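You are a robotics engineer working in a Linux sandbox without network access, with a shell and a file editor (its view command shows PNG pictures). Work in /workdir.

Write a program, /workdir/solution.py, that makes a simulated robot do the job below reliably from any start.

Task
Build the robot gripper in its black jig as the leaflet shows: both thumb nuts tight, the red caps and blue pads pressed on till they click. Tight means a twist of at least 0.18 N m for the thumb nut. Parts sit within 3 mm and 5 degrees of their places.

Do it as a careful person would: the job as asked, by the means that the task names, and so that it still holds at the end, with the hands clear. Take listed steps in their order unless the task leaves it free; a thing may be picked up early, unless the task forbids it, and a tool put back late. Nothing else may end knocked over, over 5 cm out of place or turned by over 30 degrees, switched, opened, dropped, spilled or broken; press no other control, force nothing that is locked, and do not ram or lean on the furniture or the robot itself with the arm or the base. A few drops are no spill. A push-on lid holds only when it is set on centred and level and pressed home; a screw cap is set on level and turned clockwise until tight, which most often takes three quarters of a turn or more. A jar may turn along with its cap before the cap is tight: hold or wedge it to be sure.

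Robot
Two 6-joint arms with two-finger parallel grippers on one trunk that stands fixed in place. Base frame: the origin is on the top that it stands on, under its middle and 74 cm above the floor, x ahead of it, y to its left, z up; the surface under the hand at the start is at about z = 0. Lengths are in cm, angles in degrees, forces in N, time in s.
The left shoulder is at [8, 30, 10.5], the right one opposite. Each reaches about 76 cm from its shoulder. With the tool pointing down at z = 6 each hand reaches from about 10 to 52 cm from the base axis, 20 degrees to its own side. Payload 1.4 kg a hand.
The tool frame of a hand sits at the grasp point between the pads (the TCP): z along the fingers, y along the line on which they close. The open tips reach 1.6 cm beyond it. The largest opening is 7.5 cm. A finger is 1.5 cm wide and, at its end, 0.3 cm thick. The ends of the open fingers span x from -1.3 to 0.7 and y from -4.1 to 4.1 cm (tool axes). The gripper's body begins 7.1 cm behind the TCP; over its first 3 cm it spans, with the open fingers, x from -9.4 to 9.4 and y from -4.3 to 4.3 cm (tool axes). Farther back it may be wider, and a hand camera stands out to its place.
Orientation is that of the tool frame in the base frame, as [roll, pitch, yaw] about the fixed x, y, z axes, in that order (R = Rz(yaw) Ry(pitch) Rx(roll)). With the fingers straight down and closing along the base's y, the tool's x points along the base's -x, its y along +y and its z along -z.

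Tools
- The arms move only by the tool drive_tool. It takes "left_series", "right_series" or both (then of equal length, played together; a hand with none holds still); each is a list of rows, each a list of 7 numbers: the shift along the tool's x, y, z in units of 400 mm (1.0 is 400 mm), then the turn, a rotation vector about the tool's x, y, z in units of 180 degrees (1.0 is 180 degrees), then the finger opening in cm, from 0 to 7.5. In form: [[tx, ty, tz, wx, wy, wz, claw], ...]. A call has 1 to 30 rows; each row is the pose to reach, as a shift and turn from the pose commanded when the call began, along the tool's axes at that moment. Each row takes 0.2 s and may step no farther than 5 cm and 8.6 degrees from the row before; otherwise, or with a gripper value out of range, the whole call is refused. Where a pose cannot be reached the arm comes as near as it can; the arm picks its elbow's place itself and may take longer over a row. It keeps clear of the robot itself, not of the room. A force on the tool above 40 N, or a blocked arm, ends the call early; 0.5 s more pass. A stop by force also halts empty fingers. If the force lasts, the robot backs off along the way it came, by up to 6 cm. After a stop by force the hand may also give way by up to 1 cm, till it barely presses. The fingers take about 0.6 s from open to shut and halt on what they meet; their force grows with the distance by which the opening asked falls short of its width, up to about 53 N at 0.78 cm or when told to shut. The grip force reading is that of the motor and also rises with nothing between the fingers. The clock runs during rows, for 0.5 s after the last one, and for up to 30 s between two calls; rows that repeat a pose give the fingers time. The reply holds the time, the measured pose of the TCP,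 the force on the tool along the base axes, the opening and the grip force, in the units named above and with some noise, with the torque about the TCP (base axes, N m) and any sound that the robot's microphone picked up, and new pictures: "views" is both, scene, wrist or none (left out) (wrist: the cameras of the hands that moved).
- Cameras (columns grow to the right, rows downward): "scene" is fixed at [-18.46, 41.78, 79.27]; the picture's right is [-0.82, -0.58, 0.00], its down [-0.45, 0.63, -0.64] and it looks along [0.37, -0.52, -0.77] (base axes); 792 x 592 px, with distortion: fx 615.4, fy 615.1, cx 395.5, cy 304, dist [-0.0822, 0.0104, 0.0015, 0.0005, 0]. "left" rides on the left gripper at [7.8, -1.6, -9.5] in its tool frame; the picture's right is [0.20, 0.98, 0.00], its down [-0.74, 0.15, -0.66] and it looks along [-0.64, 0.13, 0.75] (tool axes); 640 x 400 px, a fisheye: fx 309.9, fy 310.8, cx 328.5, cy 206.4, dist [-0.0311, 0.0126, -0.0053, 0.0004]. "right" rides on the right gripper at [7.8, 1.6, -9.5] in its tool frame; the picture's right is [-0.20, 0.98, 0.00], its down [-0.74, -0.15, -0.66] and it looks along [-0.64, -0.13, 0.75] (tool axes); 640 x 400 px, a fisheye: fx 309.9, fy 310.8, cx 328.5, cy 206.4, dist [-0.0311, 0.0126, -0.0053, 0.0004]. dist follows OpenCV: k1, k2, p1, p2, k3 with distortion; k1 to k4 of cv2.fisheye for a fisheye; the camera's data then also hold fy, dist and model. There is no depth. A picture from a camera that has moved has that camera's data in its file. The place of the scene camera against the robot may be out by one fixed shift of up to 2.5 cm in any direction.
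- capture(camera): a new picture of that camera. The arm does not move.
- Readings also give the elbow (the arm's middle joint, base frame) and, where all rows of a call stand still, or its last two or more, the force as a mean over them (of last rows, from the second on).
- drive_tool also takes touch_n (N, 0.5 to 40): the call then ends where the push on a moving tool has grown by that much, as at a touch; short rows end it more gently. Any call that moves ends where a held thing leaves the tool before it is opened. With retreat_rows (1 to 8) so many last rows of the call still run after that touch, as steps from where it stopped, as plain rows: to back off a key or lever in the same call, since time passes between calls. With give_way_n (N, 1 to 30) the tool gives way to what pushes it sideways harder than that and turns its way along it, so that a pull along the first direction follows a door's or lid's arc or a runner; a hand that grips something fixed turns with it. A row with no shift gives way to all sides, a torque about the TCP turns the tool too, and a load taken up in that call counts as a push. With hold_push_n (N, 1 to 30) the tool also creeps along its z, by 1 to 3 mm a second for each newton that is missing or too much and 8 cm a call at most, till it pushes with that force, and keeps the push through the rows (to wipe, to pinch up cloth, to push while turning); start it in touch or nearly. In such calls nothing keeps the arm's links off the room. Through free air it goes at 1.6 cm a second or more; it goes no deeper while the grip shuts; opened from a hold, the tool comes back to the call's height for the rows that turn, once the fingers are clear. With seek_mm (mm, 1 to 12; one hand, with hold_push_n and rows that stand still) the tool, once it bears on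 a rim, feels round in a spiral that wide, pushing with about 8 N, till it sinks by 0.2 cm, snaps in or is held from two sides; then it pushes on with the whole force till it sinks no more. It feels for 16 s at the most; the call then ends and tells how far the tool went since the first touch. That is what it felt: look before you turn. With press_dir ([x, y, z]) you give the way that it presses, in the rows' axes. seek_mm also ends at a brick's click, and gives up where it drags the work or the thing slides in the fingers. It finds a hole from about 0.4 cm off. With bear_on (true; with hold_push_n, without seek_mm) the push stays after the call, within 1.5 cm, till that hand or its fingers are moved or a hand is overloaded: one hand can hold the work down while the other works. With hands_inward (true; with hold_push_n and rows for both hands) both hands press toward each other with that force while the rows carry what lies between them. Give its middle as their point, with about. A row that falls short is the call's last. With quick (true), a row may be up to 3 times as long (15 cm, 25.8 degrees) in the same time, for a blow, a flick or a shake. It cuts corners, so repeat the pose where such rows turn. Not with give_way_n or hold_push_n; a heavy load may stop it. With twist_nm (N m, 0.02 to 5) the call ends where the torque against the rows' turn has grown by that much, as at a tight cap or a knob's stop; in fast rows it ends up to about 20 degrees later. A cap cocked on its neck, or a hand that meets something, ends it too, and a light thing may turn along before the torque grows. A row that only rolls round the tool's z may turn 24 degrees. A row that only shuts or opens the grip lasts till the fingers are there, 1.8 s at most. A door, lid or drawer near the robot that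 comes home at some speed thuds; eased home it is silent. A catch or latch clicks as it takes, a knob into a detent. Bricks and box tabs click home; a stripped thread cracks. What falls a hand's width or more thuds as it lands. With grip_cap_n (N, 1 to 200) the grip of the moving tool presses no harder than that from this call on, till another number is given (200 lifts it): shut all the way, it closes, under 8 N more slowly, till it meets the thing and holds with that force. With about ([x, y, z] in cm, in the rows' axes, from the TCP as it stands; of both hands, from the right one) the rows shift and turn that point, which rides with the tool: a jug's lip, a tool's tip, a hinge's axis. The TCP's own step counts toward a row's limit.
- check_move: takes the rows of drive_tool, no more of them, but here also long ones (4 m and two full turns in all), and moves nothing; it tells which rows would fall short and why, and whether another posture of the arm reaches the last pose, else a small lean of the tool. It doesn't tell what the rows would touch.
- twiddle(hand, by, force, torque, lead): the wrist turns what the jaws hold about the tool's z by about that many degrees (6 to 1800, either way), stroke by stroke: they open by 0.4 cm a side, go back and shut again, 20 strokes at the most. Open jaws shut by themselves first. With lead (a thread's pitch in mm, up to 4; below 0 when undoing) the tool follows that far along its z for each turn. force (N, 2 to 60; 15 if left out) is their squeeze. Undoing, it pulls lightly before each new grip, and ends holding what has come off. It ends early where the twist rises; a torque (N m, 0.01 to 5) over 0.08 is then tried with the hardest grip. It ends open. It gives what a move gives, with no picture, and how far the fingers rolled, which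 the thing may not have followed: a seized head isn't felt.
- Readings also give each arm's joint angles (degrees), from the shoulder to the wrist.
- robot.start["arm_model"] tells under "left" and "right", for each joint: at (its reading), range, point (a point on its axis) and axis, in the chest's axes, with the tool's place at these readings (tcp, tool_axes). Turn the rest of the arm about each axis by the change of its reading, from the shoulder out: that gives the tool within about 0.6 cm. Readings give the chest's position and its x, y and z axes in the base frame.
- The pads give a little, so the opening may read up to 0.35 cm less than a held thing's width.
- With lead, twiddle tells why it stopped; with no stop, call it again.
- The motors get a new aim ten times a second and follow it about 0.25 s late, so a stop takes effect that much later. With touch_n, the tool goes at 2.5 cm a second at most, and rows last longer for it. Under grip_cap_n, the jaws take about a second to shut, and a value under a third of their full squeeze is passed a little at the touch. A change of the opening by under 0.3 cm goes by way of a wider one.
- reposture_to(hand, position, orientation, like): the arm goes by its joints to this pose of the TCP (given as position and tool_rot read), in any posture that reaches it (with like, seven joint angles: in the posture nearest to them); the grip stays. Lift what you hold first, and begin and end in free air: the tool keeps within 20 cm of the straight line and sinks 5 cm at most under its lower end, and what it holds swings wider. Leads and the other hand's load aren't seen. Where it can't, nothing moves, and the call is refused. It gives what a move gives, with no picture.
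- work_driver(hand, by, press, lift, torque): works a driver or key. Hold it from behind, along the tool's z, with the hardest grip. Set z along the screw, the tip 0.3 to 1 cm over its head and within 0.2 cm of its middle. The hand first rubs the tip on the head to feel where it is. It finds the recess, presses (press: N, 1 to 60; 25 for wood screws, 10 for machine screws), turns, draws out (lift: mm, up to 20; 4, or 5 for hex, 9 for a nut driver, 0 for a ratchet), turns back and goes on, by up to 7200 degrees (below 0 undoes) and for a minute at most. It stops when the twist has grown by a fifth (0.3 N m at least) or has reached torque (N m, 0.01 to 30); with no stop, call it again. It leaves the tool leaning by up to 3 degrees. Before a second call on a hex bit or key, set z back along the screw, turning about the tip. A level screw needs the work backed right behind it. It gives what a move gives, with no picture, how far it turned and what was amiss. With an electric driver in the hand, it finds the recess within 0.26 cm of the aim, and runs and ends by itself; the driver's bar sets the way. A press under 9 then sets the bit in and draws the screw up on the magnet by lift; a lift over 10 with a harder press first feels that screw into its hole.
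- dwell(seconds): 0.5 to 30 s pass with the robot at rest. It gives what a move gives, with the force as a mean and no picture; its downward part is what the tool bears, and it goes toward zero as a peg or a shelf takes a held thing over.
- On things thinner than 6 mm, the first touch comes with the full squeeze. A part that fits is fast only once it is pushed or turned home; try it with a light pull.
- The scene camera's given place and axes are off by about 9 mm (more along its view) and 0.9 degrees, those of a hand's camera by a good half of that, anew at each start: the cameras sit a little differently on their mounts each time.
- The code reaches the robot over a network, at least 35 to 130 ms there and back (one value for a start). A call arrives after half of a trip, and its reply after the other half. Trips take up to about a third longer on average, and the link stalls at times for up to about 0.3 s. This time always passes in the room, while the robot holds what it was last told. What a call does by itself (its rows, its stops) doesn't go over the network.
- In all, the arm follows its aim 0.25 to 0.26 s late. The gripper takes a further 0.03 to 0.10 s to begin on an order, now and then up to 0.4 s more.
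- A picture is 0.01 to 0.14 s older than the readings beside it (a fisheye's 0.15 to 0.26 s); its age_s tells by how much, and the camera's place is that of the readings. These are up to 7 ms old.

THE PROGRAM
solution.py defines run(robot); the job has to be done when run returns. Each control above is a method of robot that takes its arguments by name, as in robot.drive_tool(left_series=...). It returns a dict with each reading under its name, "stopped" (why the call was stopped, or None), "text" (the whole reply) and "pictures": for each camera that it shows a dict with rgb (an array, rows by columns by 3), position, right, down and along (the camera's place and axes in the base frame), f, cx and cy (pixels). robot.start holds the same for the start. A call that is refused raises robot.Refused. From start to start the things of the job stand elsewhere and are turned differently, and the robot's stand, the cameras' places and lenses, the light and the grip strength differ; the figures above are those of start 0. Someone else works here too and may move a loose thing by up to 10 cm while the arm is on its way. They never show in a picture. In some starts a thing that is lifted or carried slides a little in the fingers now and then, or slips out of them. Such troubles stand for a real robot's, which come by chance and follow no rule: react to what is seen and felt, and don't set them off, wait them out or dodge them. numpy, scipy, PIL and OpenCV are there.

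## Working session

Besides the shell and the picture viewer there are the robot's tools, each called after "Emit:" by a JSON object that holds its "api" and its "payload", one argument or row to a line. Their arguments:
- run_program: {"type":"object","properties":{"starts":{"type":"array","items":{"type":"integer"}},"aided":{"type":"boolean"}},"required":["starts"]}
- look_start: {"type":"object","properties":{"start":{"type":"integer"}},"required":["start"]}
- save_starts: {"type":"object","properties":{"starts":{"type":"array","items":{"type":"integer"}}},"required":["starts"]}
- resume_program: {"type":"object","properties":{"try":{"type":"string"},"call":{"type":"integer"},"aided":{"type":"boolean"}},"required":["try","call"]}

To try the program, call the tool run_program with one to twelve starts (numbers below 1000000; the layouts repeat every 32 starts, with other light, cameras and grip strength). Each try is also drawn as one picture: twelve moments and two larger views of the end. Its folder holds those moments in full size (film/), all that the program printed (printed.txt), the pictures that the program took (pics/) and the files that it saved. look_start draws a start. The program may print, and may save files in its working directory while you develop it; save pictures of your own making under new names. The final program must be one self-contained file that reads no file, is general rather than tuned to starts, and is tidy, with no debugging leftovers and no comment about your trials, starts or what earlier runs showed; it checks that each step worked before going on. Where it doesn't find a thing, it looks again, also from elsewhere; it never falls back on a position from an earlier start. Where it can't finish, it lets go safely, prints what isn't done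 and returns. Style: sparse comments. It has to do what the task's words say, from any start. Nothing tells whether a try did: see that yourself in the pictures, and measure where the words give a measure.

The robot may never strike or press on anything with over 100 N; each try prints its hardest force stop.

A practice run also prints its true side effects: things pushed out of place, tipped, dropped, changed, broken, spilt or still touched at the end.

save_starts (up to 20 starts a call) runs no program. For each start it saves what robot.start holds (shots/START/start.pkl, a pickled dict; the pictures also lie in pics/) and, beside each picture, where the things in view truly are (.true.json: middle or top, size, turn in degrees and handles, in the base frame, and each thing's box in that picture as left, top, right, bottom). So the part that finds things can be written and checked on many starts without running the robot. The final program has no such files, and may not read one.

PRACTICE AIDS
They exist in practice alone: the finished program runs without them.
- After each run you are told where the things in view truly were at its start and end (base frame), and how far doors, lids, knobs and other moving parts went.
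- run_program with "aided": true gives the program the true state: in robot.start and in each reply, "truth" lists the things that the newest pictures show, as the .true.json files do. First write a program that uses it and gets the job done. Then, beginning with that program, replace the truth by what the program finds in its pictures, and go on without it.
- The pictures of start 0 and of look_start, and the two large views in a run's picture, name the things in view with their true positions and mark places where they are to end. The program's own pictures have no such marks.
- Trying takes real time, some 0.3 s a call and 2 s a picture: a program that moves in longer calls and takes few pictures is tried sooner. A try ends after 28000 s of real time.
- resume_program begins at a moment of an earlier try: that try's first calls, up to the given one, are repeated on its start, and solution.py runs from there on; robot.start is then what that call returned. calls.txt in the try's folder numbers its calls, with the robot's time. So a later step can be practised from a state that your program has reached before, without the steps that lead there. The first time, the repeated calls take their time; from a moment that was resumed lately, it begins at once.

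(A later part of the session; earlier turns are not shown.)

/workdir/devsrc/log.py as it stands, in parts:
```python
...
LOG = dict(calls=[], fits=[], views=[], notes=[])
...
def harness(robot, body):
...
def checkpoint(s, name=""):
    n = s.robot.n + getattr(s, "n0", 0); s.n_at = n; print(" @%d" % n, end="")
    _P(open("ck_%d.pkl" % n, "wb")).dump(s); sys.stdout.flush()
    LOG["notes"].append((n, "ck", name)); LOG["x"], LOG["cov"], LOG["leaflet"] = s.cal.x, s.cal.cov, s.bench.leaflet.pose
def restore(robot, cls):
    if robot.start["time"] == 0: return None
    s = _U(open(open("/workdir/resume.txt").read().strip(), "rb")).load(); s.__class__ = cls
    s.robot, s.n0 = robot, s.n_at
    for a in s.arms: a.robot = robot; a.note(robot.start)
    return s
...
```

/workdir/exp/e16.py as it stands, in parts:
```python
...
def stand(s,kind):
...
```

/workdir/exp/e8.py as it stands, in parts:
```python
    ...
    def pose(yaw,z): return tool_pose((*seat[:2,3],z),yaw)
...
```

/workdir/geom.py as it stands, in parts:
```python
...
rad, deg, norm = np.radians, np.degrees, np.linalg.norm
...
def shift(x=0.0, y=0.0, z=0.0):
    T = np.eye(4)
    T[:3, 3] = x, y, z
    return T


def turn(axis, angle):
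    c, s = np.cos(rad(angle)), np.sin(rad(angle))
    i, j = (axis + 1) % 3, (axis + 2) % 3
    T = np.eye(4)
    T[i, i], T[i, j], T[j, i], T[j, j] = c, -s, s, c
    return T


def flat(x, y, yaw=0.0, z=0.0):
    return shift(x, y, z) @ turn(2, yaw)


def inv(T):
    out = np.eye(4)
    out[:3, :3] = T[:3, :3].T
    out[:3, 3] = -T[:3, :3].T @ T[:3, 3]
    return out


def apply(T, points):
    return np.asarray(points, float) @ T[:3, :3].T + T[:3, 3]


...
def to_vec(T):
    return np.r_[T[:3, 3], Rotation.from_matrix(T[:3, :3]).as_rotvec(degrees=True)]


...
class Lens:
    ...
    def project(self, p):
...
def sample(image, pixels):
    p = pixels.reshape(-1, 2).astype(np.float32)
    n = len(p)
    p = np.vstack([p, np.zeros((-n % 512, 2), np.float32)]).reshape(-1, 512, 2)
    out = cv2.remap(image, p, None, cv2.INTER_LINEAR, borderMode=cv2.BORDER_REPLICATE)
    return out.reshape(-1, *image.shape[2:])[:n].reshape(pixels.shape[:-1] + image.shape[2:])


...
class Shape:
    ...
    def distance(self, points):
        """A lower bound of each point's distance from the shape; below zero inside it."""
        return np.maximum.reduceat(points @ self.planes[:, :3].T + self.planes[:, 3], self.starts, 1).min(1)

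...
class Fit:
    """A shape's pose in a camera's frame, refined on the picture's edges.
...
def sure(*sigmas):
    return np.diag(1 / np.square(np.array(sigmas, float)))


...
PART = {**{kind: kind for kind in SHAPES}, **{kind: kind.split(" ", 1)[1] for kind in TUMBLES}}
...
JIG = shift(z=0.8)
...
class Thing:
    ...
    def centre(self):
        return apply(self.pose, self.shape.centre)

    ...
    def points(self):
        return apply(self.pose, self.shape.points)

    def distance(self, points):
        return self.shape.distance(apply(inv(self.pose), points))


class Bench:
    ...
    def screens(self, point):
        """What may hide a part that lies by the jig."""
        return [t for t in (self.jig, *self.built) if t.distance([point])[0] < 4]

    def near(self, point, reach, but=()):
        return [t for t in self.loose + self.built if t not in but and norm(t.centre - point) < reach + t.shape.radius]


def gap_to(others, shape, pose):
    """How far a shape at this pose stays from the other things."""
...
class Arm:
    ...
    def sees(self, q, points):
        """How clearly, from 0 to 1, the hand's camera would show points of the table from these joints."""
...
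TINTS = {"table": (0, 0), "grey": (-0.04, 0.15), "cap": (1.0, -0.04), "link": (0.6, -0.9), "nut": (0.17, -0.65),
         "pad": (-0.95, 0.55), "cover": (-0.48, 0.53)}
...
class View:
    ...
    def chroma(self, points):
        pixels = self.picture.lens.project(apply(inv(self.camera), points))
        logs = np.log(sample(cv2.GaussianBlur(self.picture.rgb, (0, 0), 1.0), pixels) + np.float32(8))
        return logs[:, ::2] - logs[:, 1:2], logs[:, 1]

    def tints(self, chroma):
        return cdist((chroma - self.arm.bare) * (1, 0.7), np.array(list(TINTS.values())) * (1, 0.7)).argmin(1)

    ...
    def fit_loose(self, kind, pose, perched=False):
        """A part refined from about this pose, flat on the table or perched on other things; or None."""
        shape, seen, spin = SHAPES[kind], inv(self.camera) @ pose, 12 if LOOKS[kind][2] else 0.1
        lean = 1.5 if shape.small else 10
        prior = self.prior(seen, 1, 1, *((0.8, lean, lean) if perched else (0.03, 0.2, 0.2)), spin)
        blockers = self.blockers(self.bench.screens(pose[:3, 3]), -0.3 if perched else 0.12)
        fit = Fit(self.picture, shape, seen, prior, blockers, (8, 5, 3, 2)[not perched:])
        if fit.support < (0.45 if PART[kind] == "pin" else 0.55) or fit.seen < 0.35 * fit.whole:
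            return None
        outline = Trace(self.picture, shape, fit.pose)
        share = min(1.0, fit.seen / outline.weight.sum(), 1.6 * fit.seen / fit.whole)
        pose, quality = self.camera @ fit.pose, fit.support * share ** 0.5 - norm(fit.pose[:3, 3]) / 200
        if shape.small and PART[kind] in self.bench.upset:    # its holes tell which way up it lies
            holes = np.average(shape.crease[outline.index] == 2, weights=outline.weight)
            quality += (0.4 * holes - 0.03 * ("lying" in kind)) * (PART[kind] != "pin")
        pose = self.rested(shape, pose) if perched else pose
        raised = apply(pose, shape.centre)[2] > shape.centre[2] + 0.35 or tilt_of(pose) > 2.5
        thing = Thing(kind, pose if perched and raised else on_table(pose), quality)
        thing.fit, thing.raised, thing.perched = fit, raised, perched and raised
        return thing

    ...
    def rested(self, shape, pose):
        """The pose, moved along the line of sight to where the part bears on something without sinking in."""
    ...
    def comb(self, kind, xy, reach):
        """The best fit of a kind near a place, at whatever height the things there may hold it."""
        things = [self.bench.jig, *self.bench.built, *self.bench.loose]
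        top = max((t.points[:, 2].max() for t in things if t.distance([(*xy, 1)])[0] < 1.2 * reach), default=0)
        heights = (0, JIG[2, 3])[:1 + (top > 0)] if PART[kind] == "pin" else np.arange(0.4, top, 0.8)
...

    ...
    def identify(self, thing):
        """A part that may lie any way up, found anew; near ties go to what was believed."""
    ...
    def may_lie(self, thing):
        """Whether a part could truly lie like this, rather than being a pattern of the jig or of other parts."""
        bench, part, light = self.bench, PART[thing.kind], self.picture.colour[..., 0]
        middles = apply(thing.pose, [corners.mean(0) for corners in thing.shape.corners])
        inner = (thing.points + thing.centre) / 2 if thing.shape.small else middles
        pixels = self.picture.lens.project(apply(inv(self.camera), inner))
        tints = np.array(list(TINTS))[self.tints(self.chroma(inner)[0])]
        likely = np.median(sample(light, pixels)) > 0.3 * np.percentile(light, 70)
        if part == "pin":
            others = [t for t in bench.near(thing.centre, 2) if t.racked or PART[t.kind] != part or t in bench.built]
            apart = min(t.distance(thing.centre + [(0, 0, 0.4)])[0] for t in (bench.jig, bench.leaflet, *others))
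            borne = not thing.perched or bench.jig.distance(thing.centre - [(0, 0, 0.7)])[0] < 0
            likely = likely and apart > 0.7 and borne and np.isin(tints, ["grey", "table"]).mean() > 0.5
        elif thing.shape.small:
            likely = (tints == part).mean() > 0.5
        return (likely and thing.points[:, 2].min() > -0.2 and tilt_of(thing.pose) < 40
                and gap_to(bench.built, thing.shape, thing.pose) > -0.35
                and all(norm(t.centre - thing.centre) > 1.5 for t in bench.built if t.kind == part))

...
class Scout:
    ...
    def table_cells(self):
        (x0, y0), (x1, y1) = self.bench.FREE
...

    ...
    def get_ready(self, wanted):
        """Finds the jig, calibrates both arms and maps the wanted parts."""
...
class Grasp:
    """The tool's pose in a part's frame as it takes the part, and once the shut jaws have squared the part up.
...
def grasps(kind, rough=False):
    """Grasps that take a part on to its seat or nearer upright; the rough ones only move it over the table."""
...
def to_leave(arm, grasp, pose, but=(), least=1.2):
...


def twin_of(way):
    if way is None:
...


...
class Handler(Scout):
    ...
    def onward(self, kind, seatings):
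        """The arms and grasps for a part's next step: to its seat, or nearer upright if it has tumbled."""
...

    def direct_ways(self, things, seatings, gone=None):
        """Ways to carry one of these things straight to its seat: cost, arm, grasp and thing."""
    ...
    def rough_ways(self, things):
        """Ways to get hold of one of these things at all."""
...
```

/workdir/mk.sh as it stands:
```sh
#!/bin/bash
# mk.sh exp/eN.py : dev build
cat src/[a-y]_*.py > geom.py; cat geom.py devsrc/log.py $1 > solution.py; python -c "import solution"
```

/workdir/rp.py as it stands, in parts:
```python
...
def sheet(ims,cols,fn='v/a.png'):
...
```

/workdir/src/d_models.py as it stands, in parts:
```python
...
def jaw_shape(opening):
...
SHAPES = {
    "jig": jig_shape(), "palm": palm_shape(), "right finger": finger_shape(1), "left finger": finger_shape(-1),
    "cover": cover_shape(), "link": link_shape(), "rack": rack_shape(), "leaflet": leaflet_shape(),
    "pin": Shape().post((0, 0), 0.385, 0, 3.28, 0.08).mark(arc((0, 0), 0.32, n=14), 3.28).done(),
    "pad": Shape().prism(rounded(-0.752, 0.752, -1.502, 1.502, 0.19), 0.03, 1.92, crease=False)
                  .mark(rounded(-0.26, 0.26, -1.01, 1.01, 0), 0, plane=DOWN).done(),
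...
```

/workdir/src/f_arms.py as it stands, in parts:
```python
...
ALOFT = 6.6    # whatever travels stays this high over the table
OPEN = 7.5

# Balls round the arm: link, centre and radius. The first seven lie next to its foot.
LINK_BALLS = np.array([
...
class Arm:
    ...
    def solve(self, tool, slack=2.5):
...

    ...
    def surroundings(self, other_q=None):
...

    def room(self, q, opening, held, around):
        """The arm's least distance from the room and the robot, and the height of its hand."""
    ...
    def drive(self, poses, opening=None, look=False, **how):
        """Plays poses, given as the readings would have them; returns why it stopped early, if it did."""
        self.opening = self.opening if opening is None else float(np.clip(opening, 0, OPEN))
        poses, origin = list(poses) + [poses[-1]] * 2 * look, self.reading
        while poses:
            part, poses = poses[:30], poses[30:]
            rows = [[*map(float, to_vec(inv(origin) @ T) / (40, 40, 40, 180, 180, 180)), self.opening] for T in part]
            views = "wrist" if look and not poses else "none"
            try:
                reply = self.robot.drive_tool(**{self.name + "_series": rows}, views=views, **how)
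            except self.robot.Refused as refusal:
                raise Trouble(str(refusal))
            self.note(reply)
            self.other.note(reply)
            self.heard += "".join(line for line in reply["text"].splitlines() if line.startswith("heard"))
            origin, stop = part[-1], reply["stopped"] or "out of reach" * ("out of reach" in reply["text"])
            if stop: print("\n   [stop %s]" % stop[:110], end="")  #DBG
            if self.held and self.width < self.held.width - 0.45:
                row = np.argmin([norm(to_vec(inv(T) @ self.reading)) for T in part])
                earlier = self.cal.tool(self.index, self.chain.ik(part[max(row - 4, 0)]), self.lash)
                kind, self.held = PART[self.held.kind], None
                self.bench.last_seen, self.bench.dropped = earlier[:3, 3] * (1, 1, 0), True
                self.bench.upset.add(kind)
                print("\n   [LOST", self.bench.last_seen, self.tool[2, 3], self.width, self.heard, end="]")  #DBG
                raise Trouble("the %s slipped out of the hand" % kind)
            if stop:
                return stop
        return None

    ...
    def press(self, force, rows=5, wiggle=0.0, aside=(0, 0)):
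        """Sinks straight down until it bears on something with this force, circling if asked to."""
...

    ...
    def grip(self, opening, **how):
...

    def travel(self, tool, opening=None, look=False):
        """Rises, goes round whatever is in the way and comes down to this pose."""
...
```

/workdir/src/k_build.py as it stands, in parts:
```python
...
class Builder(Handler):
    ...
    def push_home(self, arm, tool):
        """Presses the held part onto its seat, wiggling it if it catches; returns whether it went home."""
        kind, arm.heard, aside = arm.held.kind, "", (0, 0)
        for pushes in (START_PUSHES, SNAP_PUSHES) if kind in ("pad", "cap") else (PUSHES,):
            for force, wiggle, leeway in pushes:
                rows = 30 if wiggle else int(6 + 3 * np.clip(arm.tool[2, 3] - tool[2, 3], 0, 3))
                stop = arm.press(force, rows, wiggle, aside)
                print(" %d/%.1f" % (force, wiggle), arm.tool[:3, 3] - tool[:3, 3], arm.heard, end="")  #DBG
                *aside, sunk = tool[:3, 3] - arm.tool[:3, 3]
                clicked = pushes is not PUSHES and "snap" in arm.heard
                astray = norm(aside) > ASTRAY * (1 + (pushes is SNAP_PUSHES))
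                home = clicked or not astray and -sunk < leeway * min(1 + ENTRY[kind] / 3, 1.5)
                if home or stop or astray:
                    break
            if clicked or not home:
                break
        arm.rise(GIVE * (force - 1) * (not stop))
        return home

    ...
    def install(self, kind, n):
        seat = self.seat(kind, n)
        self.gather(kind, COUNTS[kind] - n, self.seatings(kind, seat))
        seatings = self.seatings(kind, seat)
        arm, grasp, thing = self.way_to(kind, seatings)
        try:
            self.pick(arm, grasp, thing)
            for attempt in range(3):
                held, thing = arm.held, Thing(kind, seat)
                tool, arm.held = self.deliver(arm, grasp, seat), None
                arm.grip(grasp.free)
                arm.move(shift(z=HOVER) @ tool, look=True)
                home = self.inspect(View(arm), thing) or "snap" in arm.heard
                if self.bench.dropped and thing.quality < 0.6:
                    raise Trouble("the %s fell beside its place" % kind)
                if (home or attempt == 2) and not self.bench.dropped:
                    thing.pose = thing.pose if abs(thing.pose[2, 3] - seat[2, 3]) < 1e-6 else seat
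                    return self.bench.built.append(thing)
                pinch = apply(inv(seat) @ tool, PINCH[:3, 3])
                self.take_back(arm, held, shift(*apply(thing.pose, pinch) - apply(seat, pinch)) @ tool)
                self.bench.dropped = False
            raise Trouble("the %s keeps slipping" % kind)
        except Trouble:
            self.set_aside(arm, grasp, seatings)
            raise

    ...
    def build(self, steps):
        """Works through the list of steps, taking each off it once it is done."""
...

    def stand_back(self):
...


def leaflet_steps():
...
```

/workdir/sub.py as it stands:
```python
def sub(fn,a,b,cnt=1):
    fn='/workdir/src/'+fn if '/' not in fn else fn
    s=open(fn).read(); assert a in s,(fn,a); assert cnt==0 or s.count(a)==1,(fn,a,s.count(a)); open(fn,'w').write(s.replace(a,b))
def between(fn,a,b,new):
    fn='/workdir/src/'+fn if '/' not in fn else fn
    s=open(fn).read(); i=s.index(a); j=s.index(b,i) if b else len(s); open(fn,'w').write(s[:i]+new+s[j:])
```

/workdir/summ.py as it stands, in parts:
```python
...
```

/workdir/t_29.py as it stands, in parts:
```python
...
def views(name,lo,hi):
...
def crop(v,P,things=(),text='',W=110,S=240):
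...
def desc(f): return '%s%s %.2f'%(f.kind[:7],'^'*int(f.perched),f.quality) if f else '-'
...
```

View /workdir/v/a.png

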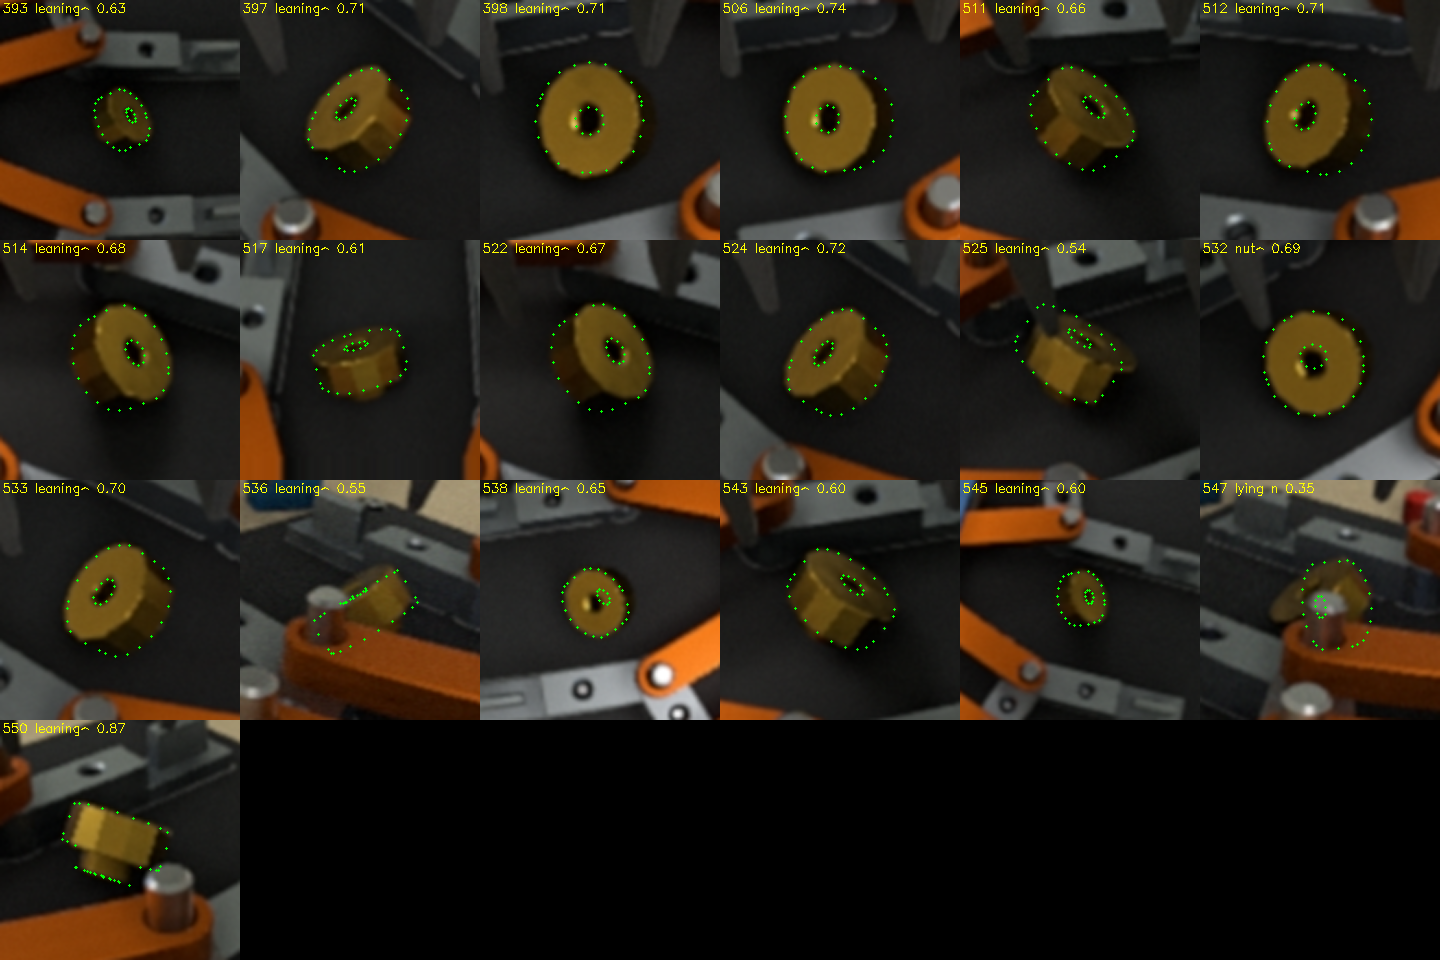

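View /workdir/v/b.png

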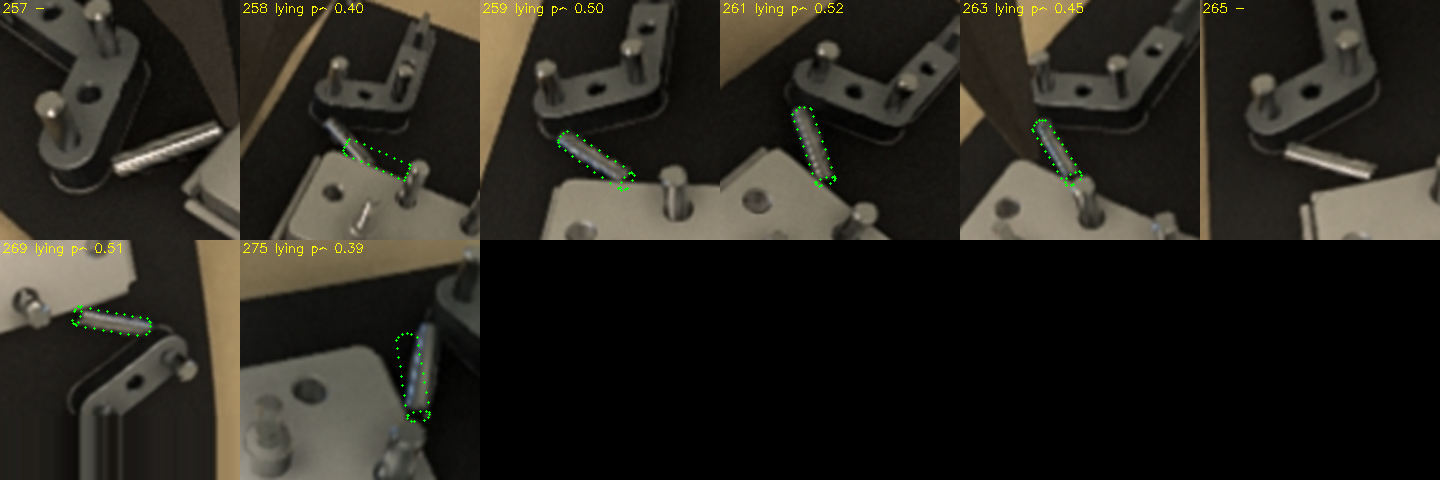

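```bash
cd /workdir && cat > t_29c.py <<'E'
from t_29 import *
for s,v in views('029_start9',257,270):
    s.bench.upset={'pin'}
    f=v.fit_loose('lying pin',flat(-5,-1.5,148,.8),True)
    g=Fit(v.picture,SHAPES['lying pin'],inv(v.camera)@flat(-5,-1.5,148,.8),sure(.3,.3,.05,1,1,5))
    print(v.tag,'raw %.2f'%g.support,end=' ')
    if not f: print(); continue
    bench=s.bench; light=v.picture.colour[...,0]; inner=(f.points+f.centre)/2
    px=v.picture.lens.project(apply(inv(v.camera),inner)); tints=np.array(list(TINTS))[v.tints(v.chroma(inner)[0])]
    print('q %.2f'%f.quality,'light %.2f'%(np.median(sample(light,px))/np.percentile(light,70)),[(t.kind,round(float(t.distance(f.centre+[(0,0,.4)])[0]),2)) for t in (bench.jig,*bench.near(f.centre,2))],Counter(tints.tolist()),gap_to(bench.built,f.shape,f.pose),f.points[:,2].min(),bench.jig.distance(f.centre-[(0,0,.7)]))
t=Thing('lying pin',flat(-5,-1.5,148,.8),.6); t.perched=True; s.bench.loose.append(t); s.bench.failed=[]
print([(round(c,1),a.name,g.pitch,g.roll,g.skew) for c,_,a,g,_ in s.rough_ways([t])])
print(s.direct_ways([t],s.onward('lying pin',None)))
print(grasps('lying pin')[0].wide,[ (round(float(gap_to(s.bench.built+[s.bench.jig],jaw_shape(w),t.pose@Grasp('lying pin',(x,0),0,.8,.05,0).tool)),2)) for w in (2.1,1.6,1.3) for x in (-1,0,1)])
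E
python t_29c.py; sed -n 1,60p src/d_models.py
```

```text
(257, 'right') raw 0.49 
(258, 'right') raw 0.50 q 0.31 light 0.75 [('jig', 0.34), ('palm', 1.44), ('left finger', 1.74)] Counter({'grey': 60}) 0.35726738488109455 0.8628649752308474 [-0.25]
(259, 'right') raw 0.63 q 0.50 light 0.69 [('jig', 0.56), ('palm', 1.3), ('left finger', 1.95)] Counter({'grey': 60}) 0.07088817471002162 1.168408357678597 [0.06]
(260, 'right') raw 0.60 q 0.42 light 0.63 [('jig', 0.52), ('palm', 1.69), ('left finger', 1.49)] Counter({'grey': 60}) -0.012066753000018249 0.8183831679342345 [-0.29]
(261, 'right') raw 0.65 q 0.52 light 0.69 [('jig', 0.55), ('palm', 1.7), ('left finger', 1.5)] Counter({'grey': 60}) -0.004215325749321819 0.7804159474098199 [-0.33]
(263, 'right') raw 0.69 q 0.47 light 0.79 [('jig', 0.44), ('palm', 1.55), ('left finger', 1.63)] Counter({'grey': 60}) 0.15427214319251226 0.8267700495862375 [-0.28]
(264, 'right') raw 0.70 
(265, 'right') raw 0.57 
(266, 'right') raw 0.64 
(267, 'right') raw 0.00 
(268, 'right') raw 0.00 
(269, 'right') raw 0.64 q 0.45 light 0.83 [('jig', 0.42), ('palm', 1.51), ('left finger', 1.68)] Counter({'grey': 60}) 0.20227638144066007 0.8213759446252953 [-0.29]
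(270, 'right') raw 0.05 
[(np.float64(9.2), 'left', 0, 0, -33), (np.float64(9.2), 'left', 0, 0, -33), (np.float64(9.5), 'left', 8, 0, -33), (np.float64(9.5), 'left', 8, 0, -33), (np.float64(10.3), 'left', 15, 0, -33), (np.float64(10.3), 'left', 15, 0, -33), (np.float64(11.1), 'left', 0, 10, -33), (np.float64(11.1), 'left', 0, 10, -33), (np.float64(11.2), 'left', 0, 10, -33), (np.float64(11.2), 'left', 0, 10, -33), (np.float64(12.8), 'left', -8, 10, -33), (np.float64(12.8), 'left', -8, 10, -33), (np.float64(13.8), 'left', 8, 10, -33)]
[]
2.1 [-0.46, -0.32, -0.63, -0.28, -0.19, -0.63, -0.15, -0.32, -0.63]


# ---------------------------------------------------------------- the kit

PALM_Y, KNUCKLE, POSTS = -5.66, (3.735, 1.69), ((0.0, 0.0), (3.105, -1.2))
HOLES, STUD, PEGS = ((1.6, 1.505), (4.705, 0.305)), (2.92, -1.385), ((1.553, -0.6), (0.0, 2.78))
PITCH, BLADE_Y = 3.6, 6.04


def both(points):
    return [(m * x, y) for x, y in points for m in (1, -1)]


def jig_shape():
    s = Shape(0.3).prism(rounded(-9.477, 9.477, -10.722, 10.722, 0.66), -0.83, 0, kind=DARK, crease=False)
    for m in (1, -1):
        s.mark(rounded(m * 3.734 - 0.851, m * 3.734 + 0.851, 2.52, 9.4, 0.31), 0, LINE)
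        s.mark(stadium((m * 3.738, 1.682), (m * 6.846, 0.495), 0.947), 0, LINE)
        bar = (5.921, 0.35), (5.986, 0.6), (6.28, 0.6)
        s.hull([(m * x, PALM_Y + y, z) for y in (-2.55, 2.55) for x, z in bar], BRIGHT, False)
        for k in (1, -1):
            bar = (2.594, 0.35), (2.765, 0.6), (2.973, 0.6)
            s.hull([(m * x, PALM_Y + k * y, z) for x in (3.61, 5.865) for y, z in bar], BRIGHT, False)
            s.mark(arc((m * 8.322, k * 9.57), 0.458, n=12), 0.27, BRIGHT)
    for peg in both(np.add(PEGS, KNUCKLE)):
        s.mark(arc(peg, 0.29, n=10), 0.605, BRIGHT)
    s.mark(np.array([(-1.2, -8.3), (-1.2, -9.043), (1.2, -9.043), (1.2, -8.3)]), 0, LINE, False)
    return s.done()


def palm_shape():
    outline = rounded(-5.785, 5.785, -2.487, 2.487, 0.49)
    s = Shape().prism(outline, 0, 1.39, drawn=False).mark(outline, 1.39)
    s.prism(rounded(-1.56, 1.56, -2.49, -1.755, 0), 1.39, 2.38)
    s.prism(rounded(-0.9, 0.9, -3.3, -2.49, 0), 0.1, 2.0, drawn=False)
    for hole in both(HOLES):
        s.mark(arc(hole, 0.497), 1.39)
    for stud in both([STUD]):
        s.post(stud, 0.61, 1.39, 2.43).post(stud, 0.296, 2.43, 4.0)
    return s.done()


def finger_shape(m):
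    posts = np.multiply(POSTS, (m, 1))
    s = Shape().prism(stadium(*posts, 0.895), 0.03, 1.34).prism(rounded(-0.8, 0.8, 0, 4.28, 0), 0.03, 1.34)
    s.prism(rounded(-0.8, 0.8, 4.28, 7.6, 0), 0.03, 0.55).prism(rounded(-0.24, 0.24, 5.03, 7.05, 0), 0.55, 1.84)
    for post, peg in zip(posts, np.multiply(PEGS, (m, 1))):
        s.post(post, 0.393, 1.34, 3.27, 0.08).mark(arc(peg, 0.352), 1.34)
    return s.done()


def cover_shape():
    s = Shape().prism(rounded(-5.78, 5.78, -2.485, 2.485, 0.51), 0.05, 0.76, crease=False)
    for hole, r in zip(both([*HOLES, STUD]), (0.46, 0.46, 0.46, 0.46, 0.365, 0.365)):
        s.mark(arc(hole, r), 0.76)
    return s.done()


def link_shape():
    s = Shape().prism(stadium((0, -3.115), (0, 3.115), 0.777), 0.08, 0.9, crease=False)
```

```bash
cd /workdir && python - <<'E'
from sub import *
sub('g_find.py','''        lean = 1.5 if shape.small else 10
        prior = self.prior(seen, 1, 1, *((0.8, lean, lean) if perched else (0.03, 0.2, 0.2)), spin)
        blockers = self.blockers(self.bench.screens(pose[:3, 3]), -0.3 if perched else 0.12)
        fit = Fit(self.picture, shape, seen, prior, blockers, (8, 5, 3, 2)[not perched:])
''','''        lean, free = 1.5 if shape.small else 10, perched and PART[kind] != "pin"
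        prior = self.prior(seen, 1, 1, *((0.8, lean, lean) if free else (0.03, 0.2, 0.2)), spin)
        blockers = self.blockers(self.bench.screens(pose[:3, 3]), -0.3 if free else 0.12)
        fit = Fit(self.picture, shape, seen, prior, blockers, (8, 5, 3, 2)[not free:])
''')
sub('g_find.py','''        pose = self.rested(shape, pose) if perched else pose''','''        pose = self.rested(shape, pose) if free else pose''')
sub('g_find.py','''            apart = min(t.distance(thing.centre + [(0, 0, 0.4)])[0] for t in (bench.jig, bench.leaflet, *others))
            borne = not thing.perched or bench.jig.distance(thing.centre - [(0, 0, 0.7)])[0] < 0
            likely = likely and apart > 0.7 and borne and np.isin(tints, ["grey", "table"]).mean() > 0.5
''','''            apart = min(t.distance(thing.centre + [(0, 0, 0.4)])[0] for t in (bench.leaflet, *others))
            above, below = bench.jig.distance([(*thing.centre[:2], JIG[2, 3] + z) for z in (0.35, -0.4)])
            borne = below < 0 and above > 0.3 if thing.perched else below > 0.7
            likely = likely and apart > 0.7 and borne and np.isin(tints, ["grey", "table"]).mean() > 0.5
''')
E
cat src/[a-y]_*.py > geom.py; cat > t_29b.py <<'E'
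from t_29 import *
ims=[]
for s,v in views('029_start9',257,300):
    P=(-5.0,-1.5,1.2)
    if v.arm.sees(v.state[1],np.array([P]))[0]<.1 and v.arm.sees(v.state[1],np.array([(-5.1,.3,5.5)]))[0]<.1: continue
    s.bench.upset={'pin'}
    f=v.comb('lying pin',(-6,-3),1.65); g=v.identify(Thing('lying pin',flat(-5,-1.5,148,.8)))
    print(v.tag,desc(f),f and to_vec(f.pose),desc(g),g and to_vec(g.pose))
    ims.append(crop(v,P,[g],'%d %s'%(v.tag[0],desc(g))))
sheet(ims,6,'v/b.png')
E
python t_29b.py; cat t_fp.py
```

```text
(257, 'right') lying p^ 0.37 [ -5.15  -1.76   0.8   -0.     0.   140.53] lying p^ 0.35 [ -4.97  -1.49   0.8   -0.    -0.   141.01]
(258, 'right') - None lying p^ 0.31 [ -5.04  -1.42   0.8   -0.     0.   143.73]
(259, 'right') - None lying p^ 0.46 [ -4.98  -1.61   0.8   -0.01   0.   145.54]
(261, 'right') - None lying p^ 0.47 [ -5.1   -1.45   0.8    0.01  -0.   144.83]
(263, 'right') - None lying p^ 0.39 [ -5.11  -1.6    0.8    0.    -0.   148.73]
(265, 'right') - None lying p^ 0.38 [ -4.99  -1.65   0.8   -0.01   0.   149.29]
(269, 'right') - None lying p^ 0.46 [ -5.05  -1.53   0.79  -0.02   0.01 146.32]
(275, 'left') - None - None
(279, 'right') - None lying p^ 0.35 [ -4.97  -1.4    0.8   -0.     0.   150.29]
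(280, 'right') lying p^ 0.28 [ -4.91  -1.18   0.8    0.01   0.   153.49] lying p^ 0.36 [ -5.03  -1.47   0.8   -0.     0.01 144.2 ]
(281, 'right') - None - None
(282, 'right') lying p^ 0.37 [ -5.16  -1.77   0.8   -0.     0.   131.86] lying p^ 0.41 [ -5.03  -1.47   0.79  -0.01  -0.   144.27]
(284, 'right') - None lying p^ 0.42 [ -5.11  -1.61   0.8    0.01  -0.01 145.89]
(286, 'right') - None lying p^ 0.36 [ -4.96  -1.51   0.8   -0.01   0.   148.66]
(287, 'right') - None lying p^ 0.46 [ -4.97  -1.55   0.79  -0.02   0.01 145.74]
(288, 'right') - None lying p^ 0.46 [ -5.02  -1.44   0.8   -0.01   0.   145.24]
(292, 'right') lying p^ 0.34 [ -5.07  -1.75   0.8    0.     0.   150.68] lying p^ 0.31 [ -5.07  -1.75   0.8   -0.     0.01 150.5 ]
(294, 'right') - None lying p^ 0.44 [ -5.1   -1.73   0.79  -0.02   0.01 147.78]
(295, 'right') - None lying p^ 0.40 [ -5.32  -1.61   0.79  -0.02   0.01 144.78]
(297, 'right') - None lying p^ 0.49 [ -5.18  -1.63   0.79  -0.02   0.01 147.26]
(298, 'right') - None lying p^ 0.42 [ -5.1   -1.6    0.8   -0.01  -0.   141.46]
(299, 'right') lying p^ 0.29 [ -4.94  -1.44   0.8    0.     0.01 146.02] lying p^ 0.30 [ -4.94  -1.44   0.8   -0.     0.01 145.85]
import os; os.environ['OPENBLAS_NUM_THREADS']='1'
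from t_comb import *
ims=[]
for name,k0,a,b in eval(sys.argv[1]):
    r=Run(name); s=ck(name,k0); cells=np.vstack([s.table_cells(),[(x,y,5.5) for x,y in product(range(-9,10,3),repeat=2)]]); base=list(s.bench.loose)
    for k,(tag,state,width,x,held) in enumerate(r.log['views']):
        if not a<tag[0]<=b or width<7: continue
        v=r.view(s,k); s.cal.adopt(x); s.bench.upset={'pin'}; s.bench.loose[:]=base; v.find_parts()
        blob=[t for t in s.bench.loose if PART[t.kind]=='pin' and not t.racked and t not in base]
        v.find_fallen('pin',cells); F=[]
        for f in sorted(filter(None,v.all_fits),key=lambda f:-f.quality):
            if all(norm(f.centre-g.centre)>.9 for g in F) and f.quality>.44: F.append(f)
        ims+=[(f.quality,crop(v,f,'%s/%d %s%s%s%.2f'%(name[9:],tag[0],'B'*(f in blob),f.kind[0],'^'*int(f.perched),f.quality))) for f in F+blob]
pickle.dump(ims,open(sys.argv[2],'wb'))
```

```bash
cd /workdir && cat exp/e14.py; cat exp/e16.py; cat exp/e10.py; python summ.py 024 200 | grep "^==" 
```

```text
# drop test: palm, fingers and cover are let fall over the jig
WANTED=["palm","left finger","right finger","rack","cover"]+["link"]*4+["pad"]*2+["cap"]*4
class Dropper(Builder):
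    def insert(s,arm,grasp,seat):
        k=arm.held.kind; s.drops=getattr(s,'drops',{})
        if k in ("palm","left finger","right finger","cover") and s.drops.get(k,0)<(2 if k!='cover' else 3):
            aimed=twin_of(to_leave(arm,grasp,seat,(),0.05)); r=s.r2
            for _ in range(50):
                d=r.uniform(-8,8,2); P=shift(*d,0)@aimed@turn(2,r.uniform(-50,50)); P[2,3]=r.uniform(5,9)
                T=P@inv(arm.held.pose); q=arm.solve(T,4)
                if q is not None and arm.room(q,OPEN,arm.held,arm.surroundings())[0]>2: break
            arm.travel(T); s.drops[k]=s.drops.get(k,0)+1
            arm.held=None; arm.grip(min(OPEN,grasp.width+2)); s.bench.last_seen=P[:3,3]*(1,1,0)+np.r_[r.normal(size=2)*3,0]
            print("\n  DROP",k,to_vec(P),s.robot.n,end=""); raise Trouble("dropped")
        return super().insert(arm,grasp,seat)
def body(robot):
    s=restore(robot,Dropper)
    if s is None:
        s=Dropper(robot);s.steps=leaflet_steps()[:12];s.get_ready(WANTED);s.r2=np.random.default_rng(int(abs(s.cal.stand[0,3])*1000));checkpoint(s)
    s.bench.built=s.bench.built
    if not s.bench.built:
        for kind in ("pad","cap"):
            for th in s.stock(kind):
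                if th.centre[1]>24 and th.centre[0]>0:
                    def step():
                        t=[t for t in s.stock(kind) if t.centre[1]>24 and t.centre[0]>0]
                        if t: s.relay(t,s.seatings(kind,JIG@shift(3.7,7.7,0.6)))
                    try: s.persist(step)
                    except Trouble as t: print("FAR FAILED",t)
    try: s.build(s.steps)
    except Trouble as t: return "GAVE UP %s %s"%(s.steps[0],t)
    finally: s.stand_back()
    return "DONE"
def run(robot): harness(robot,body)
# drop small parts on the table, find them and stand them up
WANTED=["palm","left finger","right finger","rack","cover"]+["link"]*4+["nut","pad"]*2+["cap"]*4
SEATS={"pin":JIG@shift(1.6,-4.1,.35),"cap":JIG@shift(3.7,1.7,2.4),"pad":JIG@shift(3.7,7.7,.6),"nut":JIG@shift(2.9,-7,3.7)}
def truth(s,kind,label):
    name={'pin':'pivot pin','pad':'finger pad','cap':'pin cap','nut':'thumb nut','palm':'gripper palm','left finger':'left gripper finger','right finger':'right gripper finger'}[kind]
    for c in LOG["calls"][::-1]:
        if c[3].get("truth"): print("\n  TRUTH",label,[t.get('tilt') for t in c[3]["truth"] if t["name"]==name],end=""); return
def fall(s,kind,r):
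    things=s.stock(kind); ways=[w for w in s.rough_ways(things) if w[3].cost<4]
    if not ways: return
    _,_,arm,grasp,thing=ways[0]
    s.pick(arm,grasp,thing)
    cells=s.table_cells(); others=s.bench.loose+[s.bench.jig]
    free=np.min([t.distance(cells) for t in others]+[s.bench.distance(cells)-3],0)
    spots=cells[(free>2.5)&(cells[:,1]>-22)&(norm(cells,axis=1)<30)]
    lean=r.uniform(25,50)
    for _ in range(600):
        p=spots[r.integers(len(spots))]; a=r.uniform(0,360)
        P=shift(*p[:2])@from_vec(np.r_[0,0,0,lean*heading(a),0])@turn(2,r.uniform(0,360))
        P[2,3]=r.uniform(4,7)-apply(P,arm.held.shape.points)[:,2].min()
        T=P@inv(arm.held.pose); q=arm.solve(T,4)
        if q is not None and (np.array(arm.room(q,OPEN,arm.held,arm.surroundings()))>(2,3.5)).all(): break
    else: T=shift(z=2)@arm.tool; P=T@arm.held.pose
    arm.travel(T); arm.held=None
    d=heading(r.uniform(0,360))*r.uniform(0,1.5)
    arm.drive([shift(*d*k,0)@arm.reading for k in (1,2,3)],min(OPEN,grasp.width+2))
    s.bench.last_seen=np.r_[P[:2,3]+r.normal(size=2)*3,0]; s.bench.dropped=True; s.bench.upset.add(kind)
    print("\n  DROP",kind,to_vec(P),s.robot.n,end=""); return True
def stand(s,kind):
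    seatings=s.seatings(kind,SEATS[kind])
    s.gather(kind,COUNTS[kind],seatings)
    if s.bench.dropped: raise Trouble("dropped again")
    if len(s.stock(kind))<COUNTS[kind]: s.bench.dropped=True; raise Trouble("short")
    t=[t for t in s.stock(kind) if not t.racked and t.quality==.55]
    if t:
        ways=s.rough_ways(t); _,_,arm,grasp,thing=ways[0]
        try: s.pick(arm,grasp,thing); truth(s,kind,"held")
        finally: s.set_aside(arm,grasp,seatings)
        for t in s.stock(kind): t.quality=max(t.quality,.56)
def body(robot):
    s=restore(robot,Builder)
    if s is None:
        s=Builder(robot);s.get_ready(WANTED);s.r2=np.random.default_rng(int(abs(s.cal.stand[0,3])*1000));s.todo=["pin","cap","pad","nut","pin","cap"];checkpoint(s)
    res=[]
    while s.todo:
        k=s.todo.pop(0); s.bench.failed.clear(); n=robot.n
        try:
            if fall(s,k,s.r2):
                s.persist(stand,s,k); res.append("%s:%d"%(k,robot.n-n))
        except Trouble as t:
            print(" GAVE UP",t,end=""); res.append(k+":FAIL"); s.bench.dropped=False; s.todo=[x for x in s.todo if x!=k]
            for a in s.arms:
                if a.held: a.held=None; a.grip(5)
        checkpoint(s)
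    s.stand_back()
    return " ".join(res)
def run(robot): harness(robot,body)
WANTED=["palm","left finger","right finger","rack","cover"]+["link"]*4+["nut","pad"]*2+["cap"]*4
def body(robot):
    s=restore(robot,Builder)
    if s is None:
        s=Builder(robot);s.steps=leaflet_steps();s.get_ready(WANTED);checkpoint(s)
    try: s.build(s.steps)
    except Trouble as t: return "GAVE UP %s %s"%(s.steps[0],t)
    finally: s.stand_back()
    return "DONE"
def run(robot): harness(robot,body)
== 024_start11 RESULT GAVE UP ('palm', 0) no palm is to be found
== 024_start13 RESULT GAVE UP ('right finger', 0) no right finger is to be found
== 024_start2 RESULT GAVE UP ('palm', 0) no palm is to be found
== 024_start28 RESULT GAVE UP ('right finger', 0) the place of the right finger is out of reach
== 024_start29 RESULT GAVE UP ('right finger', 0) the place of the right finger is out of reach
== 024_start30 RESULT GAVE UP ('right finger', 0) the right finger is not where it was
== 024_start31 RESULT GAVE UP ('left finger', 0) the place of the left finger is out of reach
== 024_start39 RESULT GAVE UP ('left finger', 0) no left finger is to be found
== 024_start45 RESULT GAVE UP ('right finger', 0) the right finger is not where it was
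== 024_start7 RESULT DONE
```

```bash
cd /workdir && python - <<'E'
from sub import *
sub('k_build.py','''                if self.bench.dropped and thing.quality < 0.6:''','''                if self.bench.dropped and not home and thing.quality < 0.6:''')
sub('k_build.py','''                stop = arm.press(force, rows, wiggle, aside)
''','''                stop = arm.press(force, rows, wiggle, aside) not in (None, SHORT)
''')
sub('f_arms.py','''"out of reach" * ("out of reach" in reply["text"])''','''SHORT * (SHORT in reply["text"])''')
sub('f_arms.py','''OPEN = 7.5
''','''OPEN = 7.5
SHORT = "out of reach"    # how a reply tells of a row that fell short
''')
E
cat > exp/e18.py <<'E'
# palm and fingers are let fall over the jig, and on their sides onto the table
WANTED=["palm","left finger","right finger","rack","cover"]+["link"]*4+["pad"]*2+["cap"]*4
def truth(s,kind):
    name={'palm':'gripper palm','left finger':'left gripper finger','right finger':'right gripper finger'}[kind]
    for c in LOG["calls"][::-1]:
        if c[3].get("truth"): return [t.get('tilt') for t in c[3]["truth"] if t["name"]==name]
class Dropper(Builder):
    def insert(s,arm,grasp,seat):
        k=arm.held.kind; r=s.r2
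        if s.todo.get(k):
            how=s.todo[k].pop(0); aimed=twin_of(to_leave(arm,grasp,seat,(),0.05))
            cells=s.table_cells(); others=s.bench.loose+[s.bench.jig]
            free=np.min([t.distance(cells) for t in others]+[s.bench.distance(cells)-3],0)
            spots=cells[(free>5)&(cells[:,1]>-22)&(norm(cells,axis=1)<36)]
            for i in range(1500):
                if how=='jig':
                    P=shift(*r.uniform(-5,5,2),0)@aimed@turn(2,r.uniform(-50,50)); P[2,3]=r.uniform(6,9)
                else:
                    P=flat(*spots[r.integers(len(spots))][:2],r.uniform(0,360))@turn(0 if k=='palm' else 1,r.choice([-1,1])*(r.uniform(60,75)-i/60))
                    P[2,3]=r.uniform(3,5)-apply(P,arm.held.shape.points)[:,2].min()
                T=P@inv(arm.held.pose); q=arm.solve(T,4)
                if q is not None and (np.array(arm.room(q,OPEN,arm.held,arm.surroundings()))>(2,2.5)).all(): break
            arm.travel(T); arm.held=None; arm.grip(OPEN)
            if how!='jig': arm.drive([arm.reading@shift(z=-z) for z in (1,2,3,4)])
            s.bench.last_seen=P[:3,3]*(1,1,0)+np.r_[r.normal(size=2)*3,0]; s.bench.dropped=True; s.bench.upset.add(k)
            print("\n  DROP",k,how,to_vec(P),s.robot.n,end=""); s.res.append("%s/%s"%(k[0],how[0])); s.fresh=True; raise Away()
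        return super().insert(arm,grasp,seat)
class Away(Exception): pass
def body(robot):
    s=restore(robot,Dropper)
    if s is None:
        s=Dropper(robot);s.steps=leaflet_steps()[:3];s.get_ready(WANTED);r=s.r2=np.random.default_rng(int(abs(s.cal.stand[0,3])*1000))
        s.todo={"palm":[["jig"],["table"],[]][r.integers(3)],"left finger":["table","jig"],"right finger":["jig","table","jig"]}; s.res=[]; checkpoint(s)
    try:
        while s.steps:
            try: s.build(s.steps)
            except Away: checkpoint(s)
    except Trouble as t: return "GAVE UP %s %s %s"%(s.res,s.steps[0],t)
    finally: s.stand_back()
    return "DONE %s"%s.res
def run(robot): harness(robot,body)
E
./mk.sh exp/e18.py
```

```text
(no output)
```

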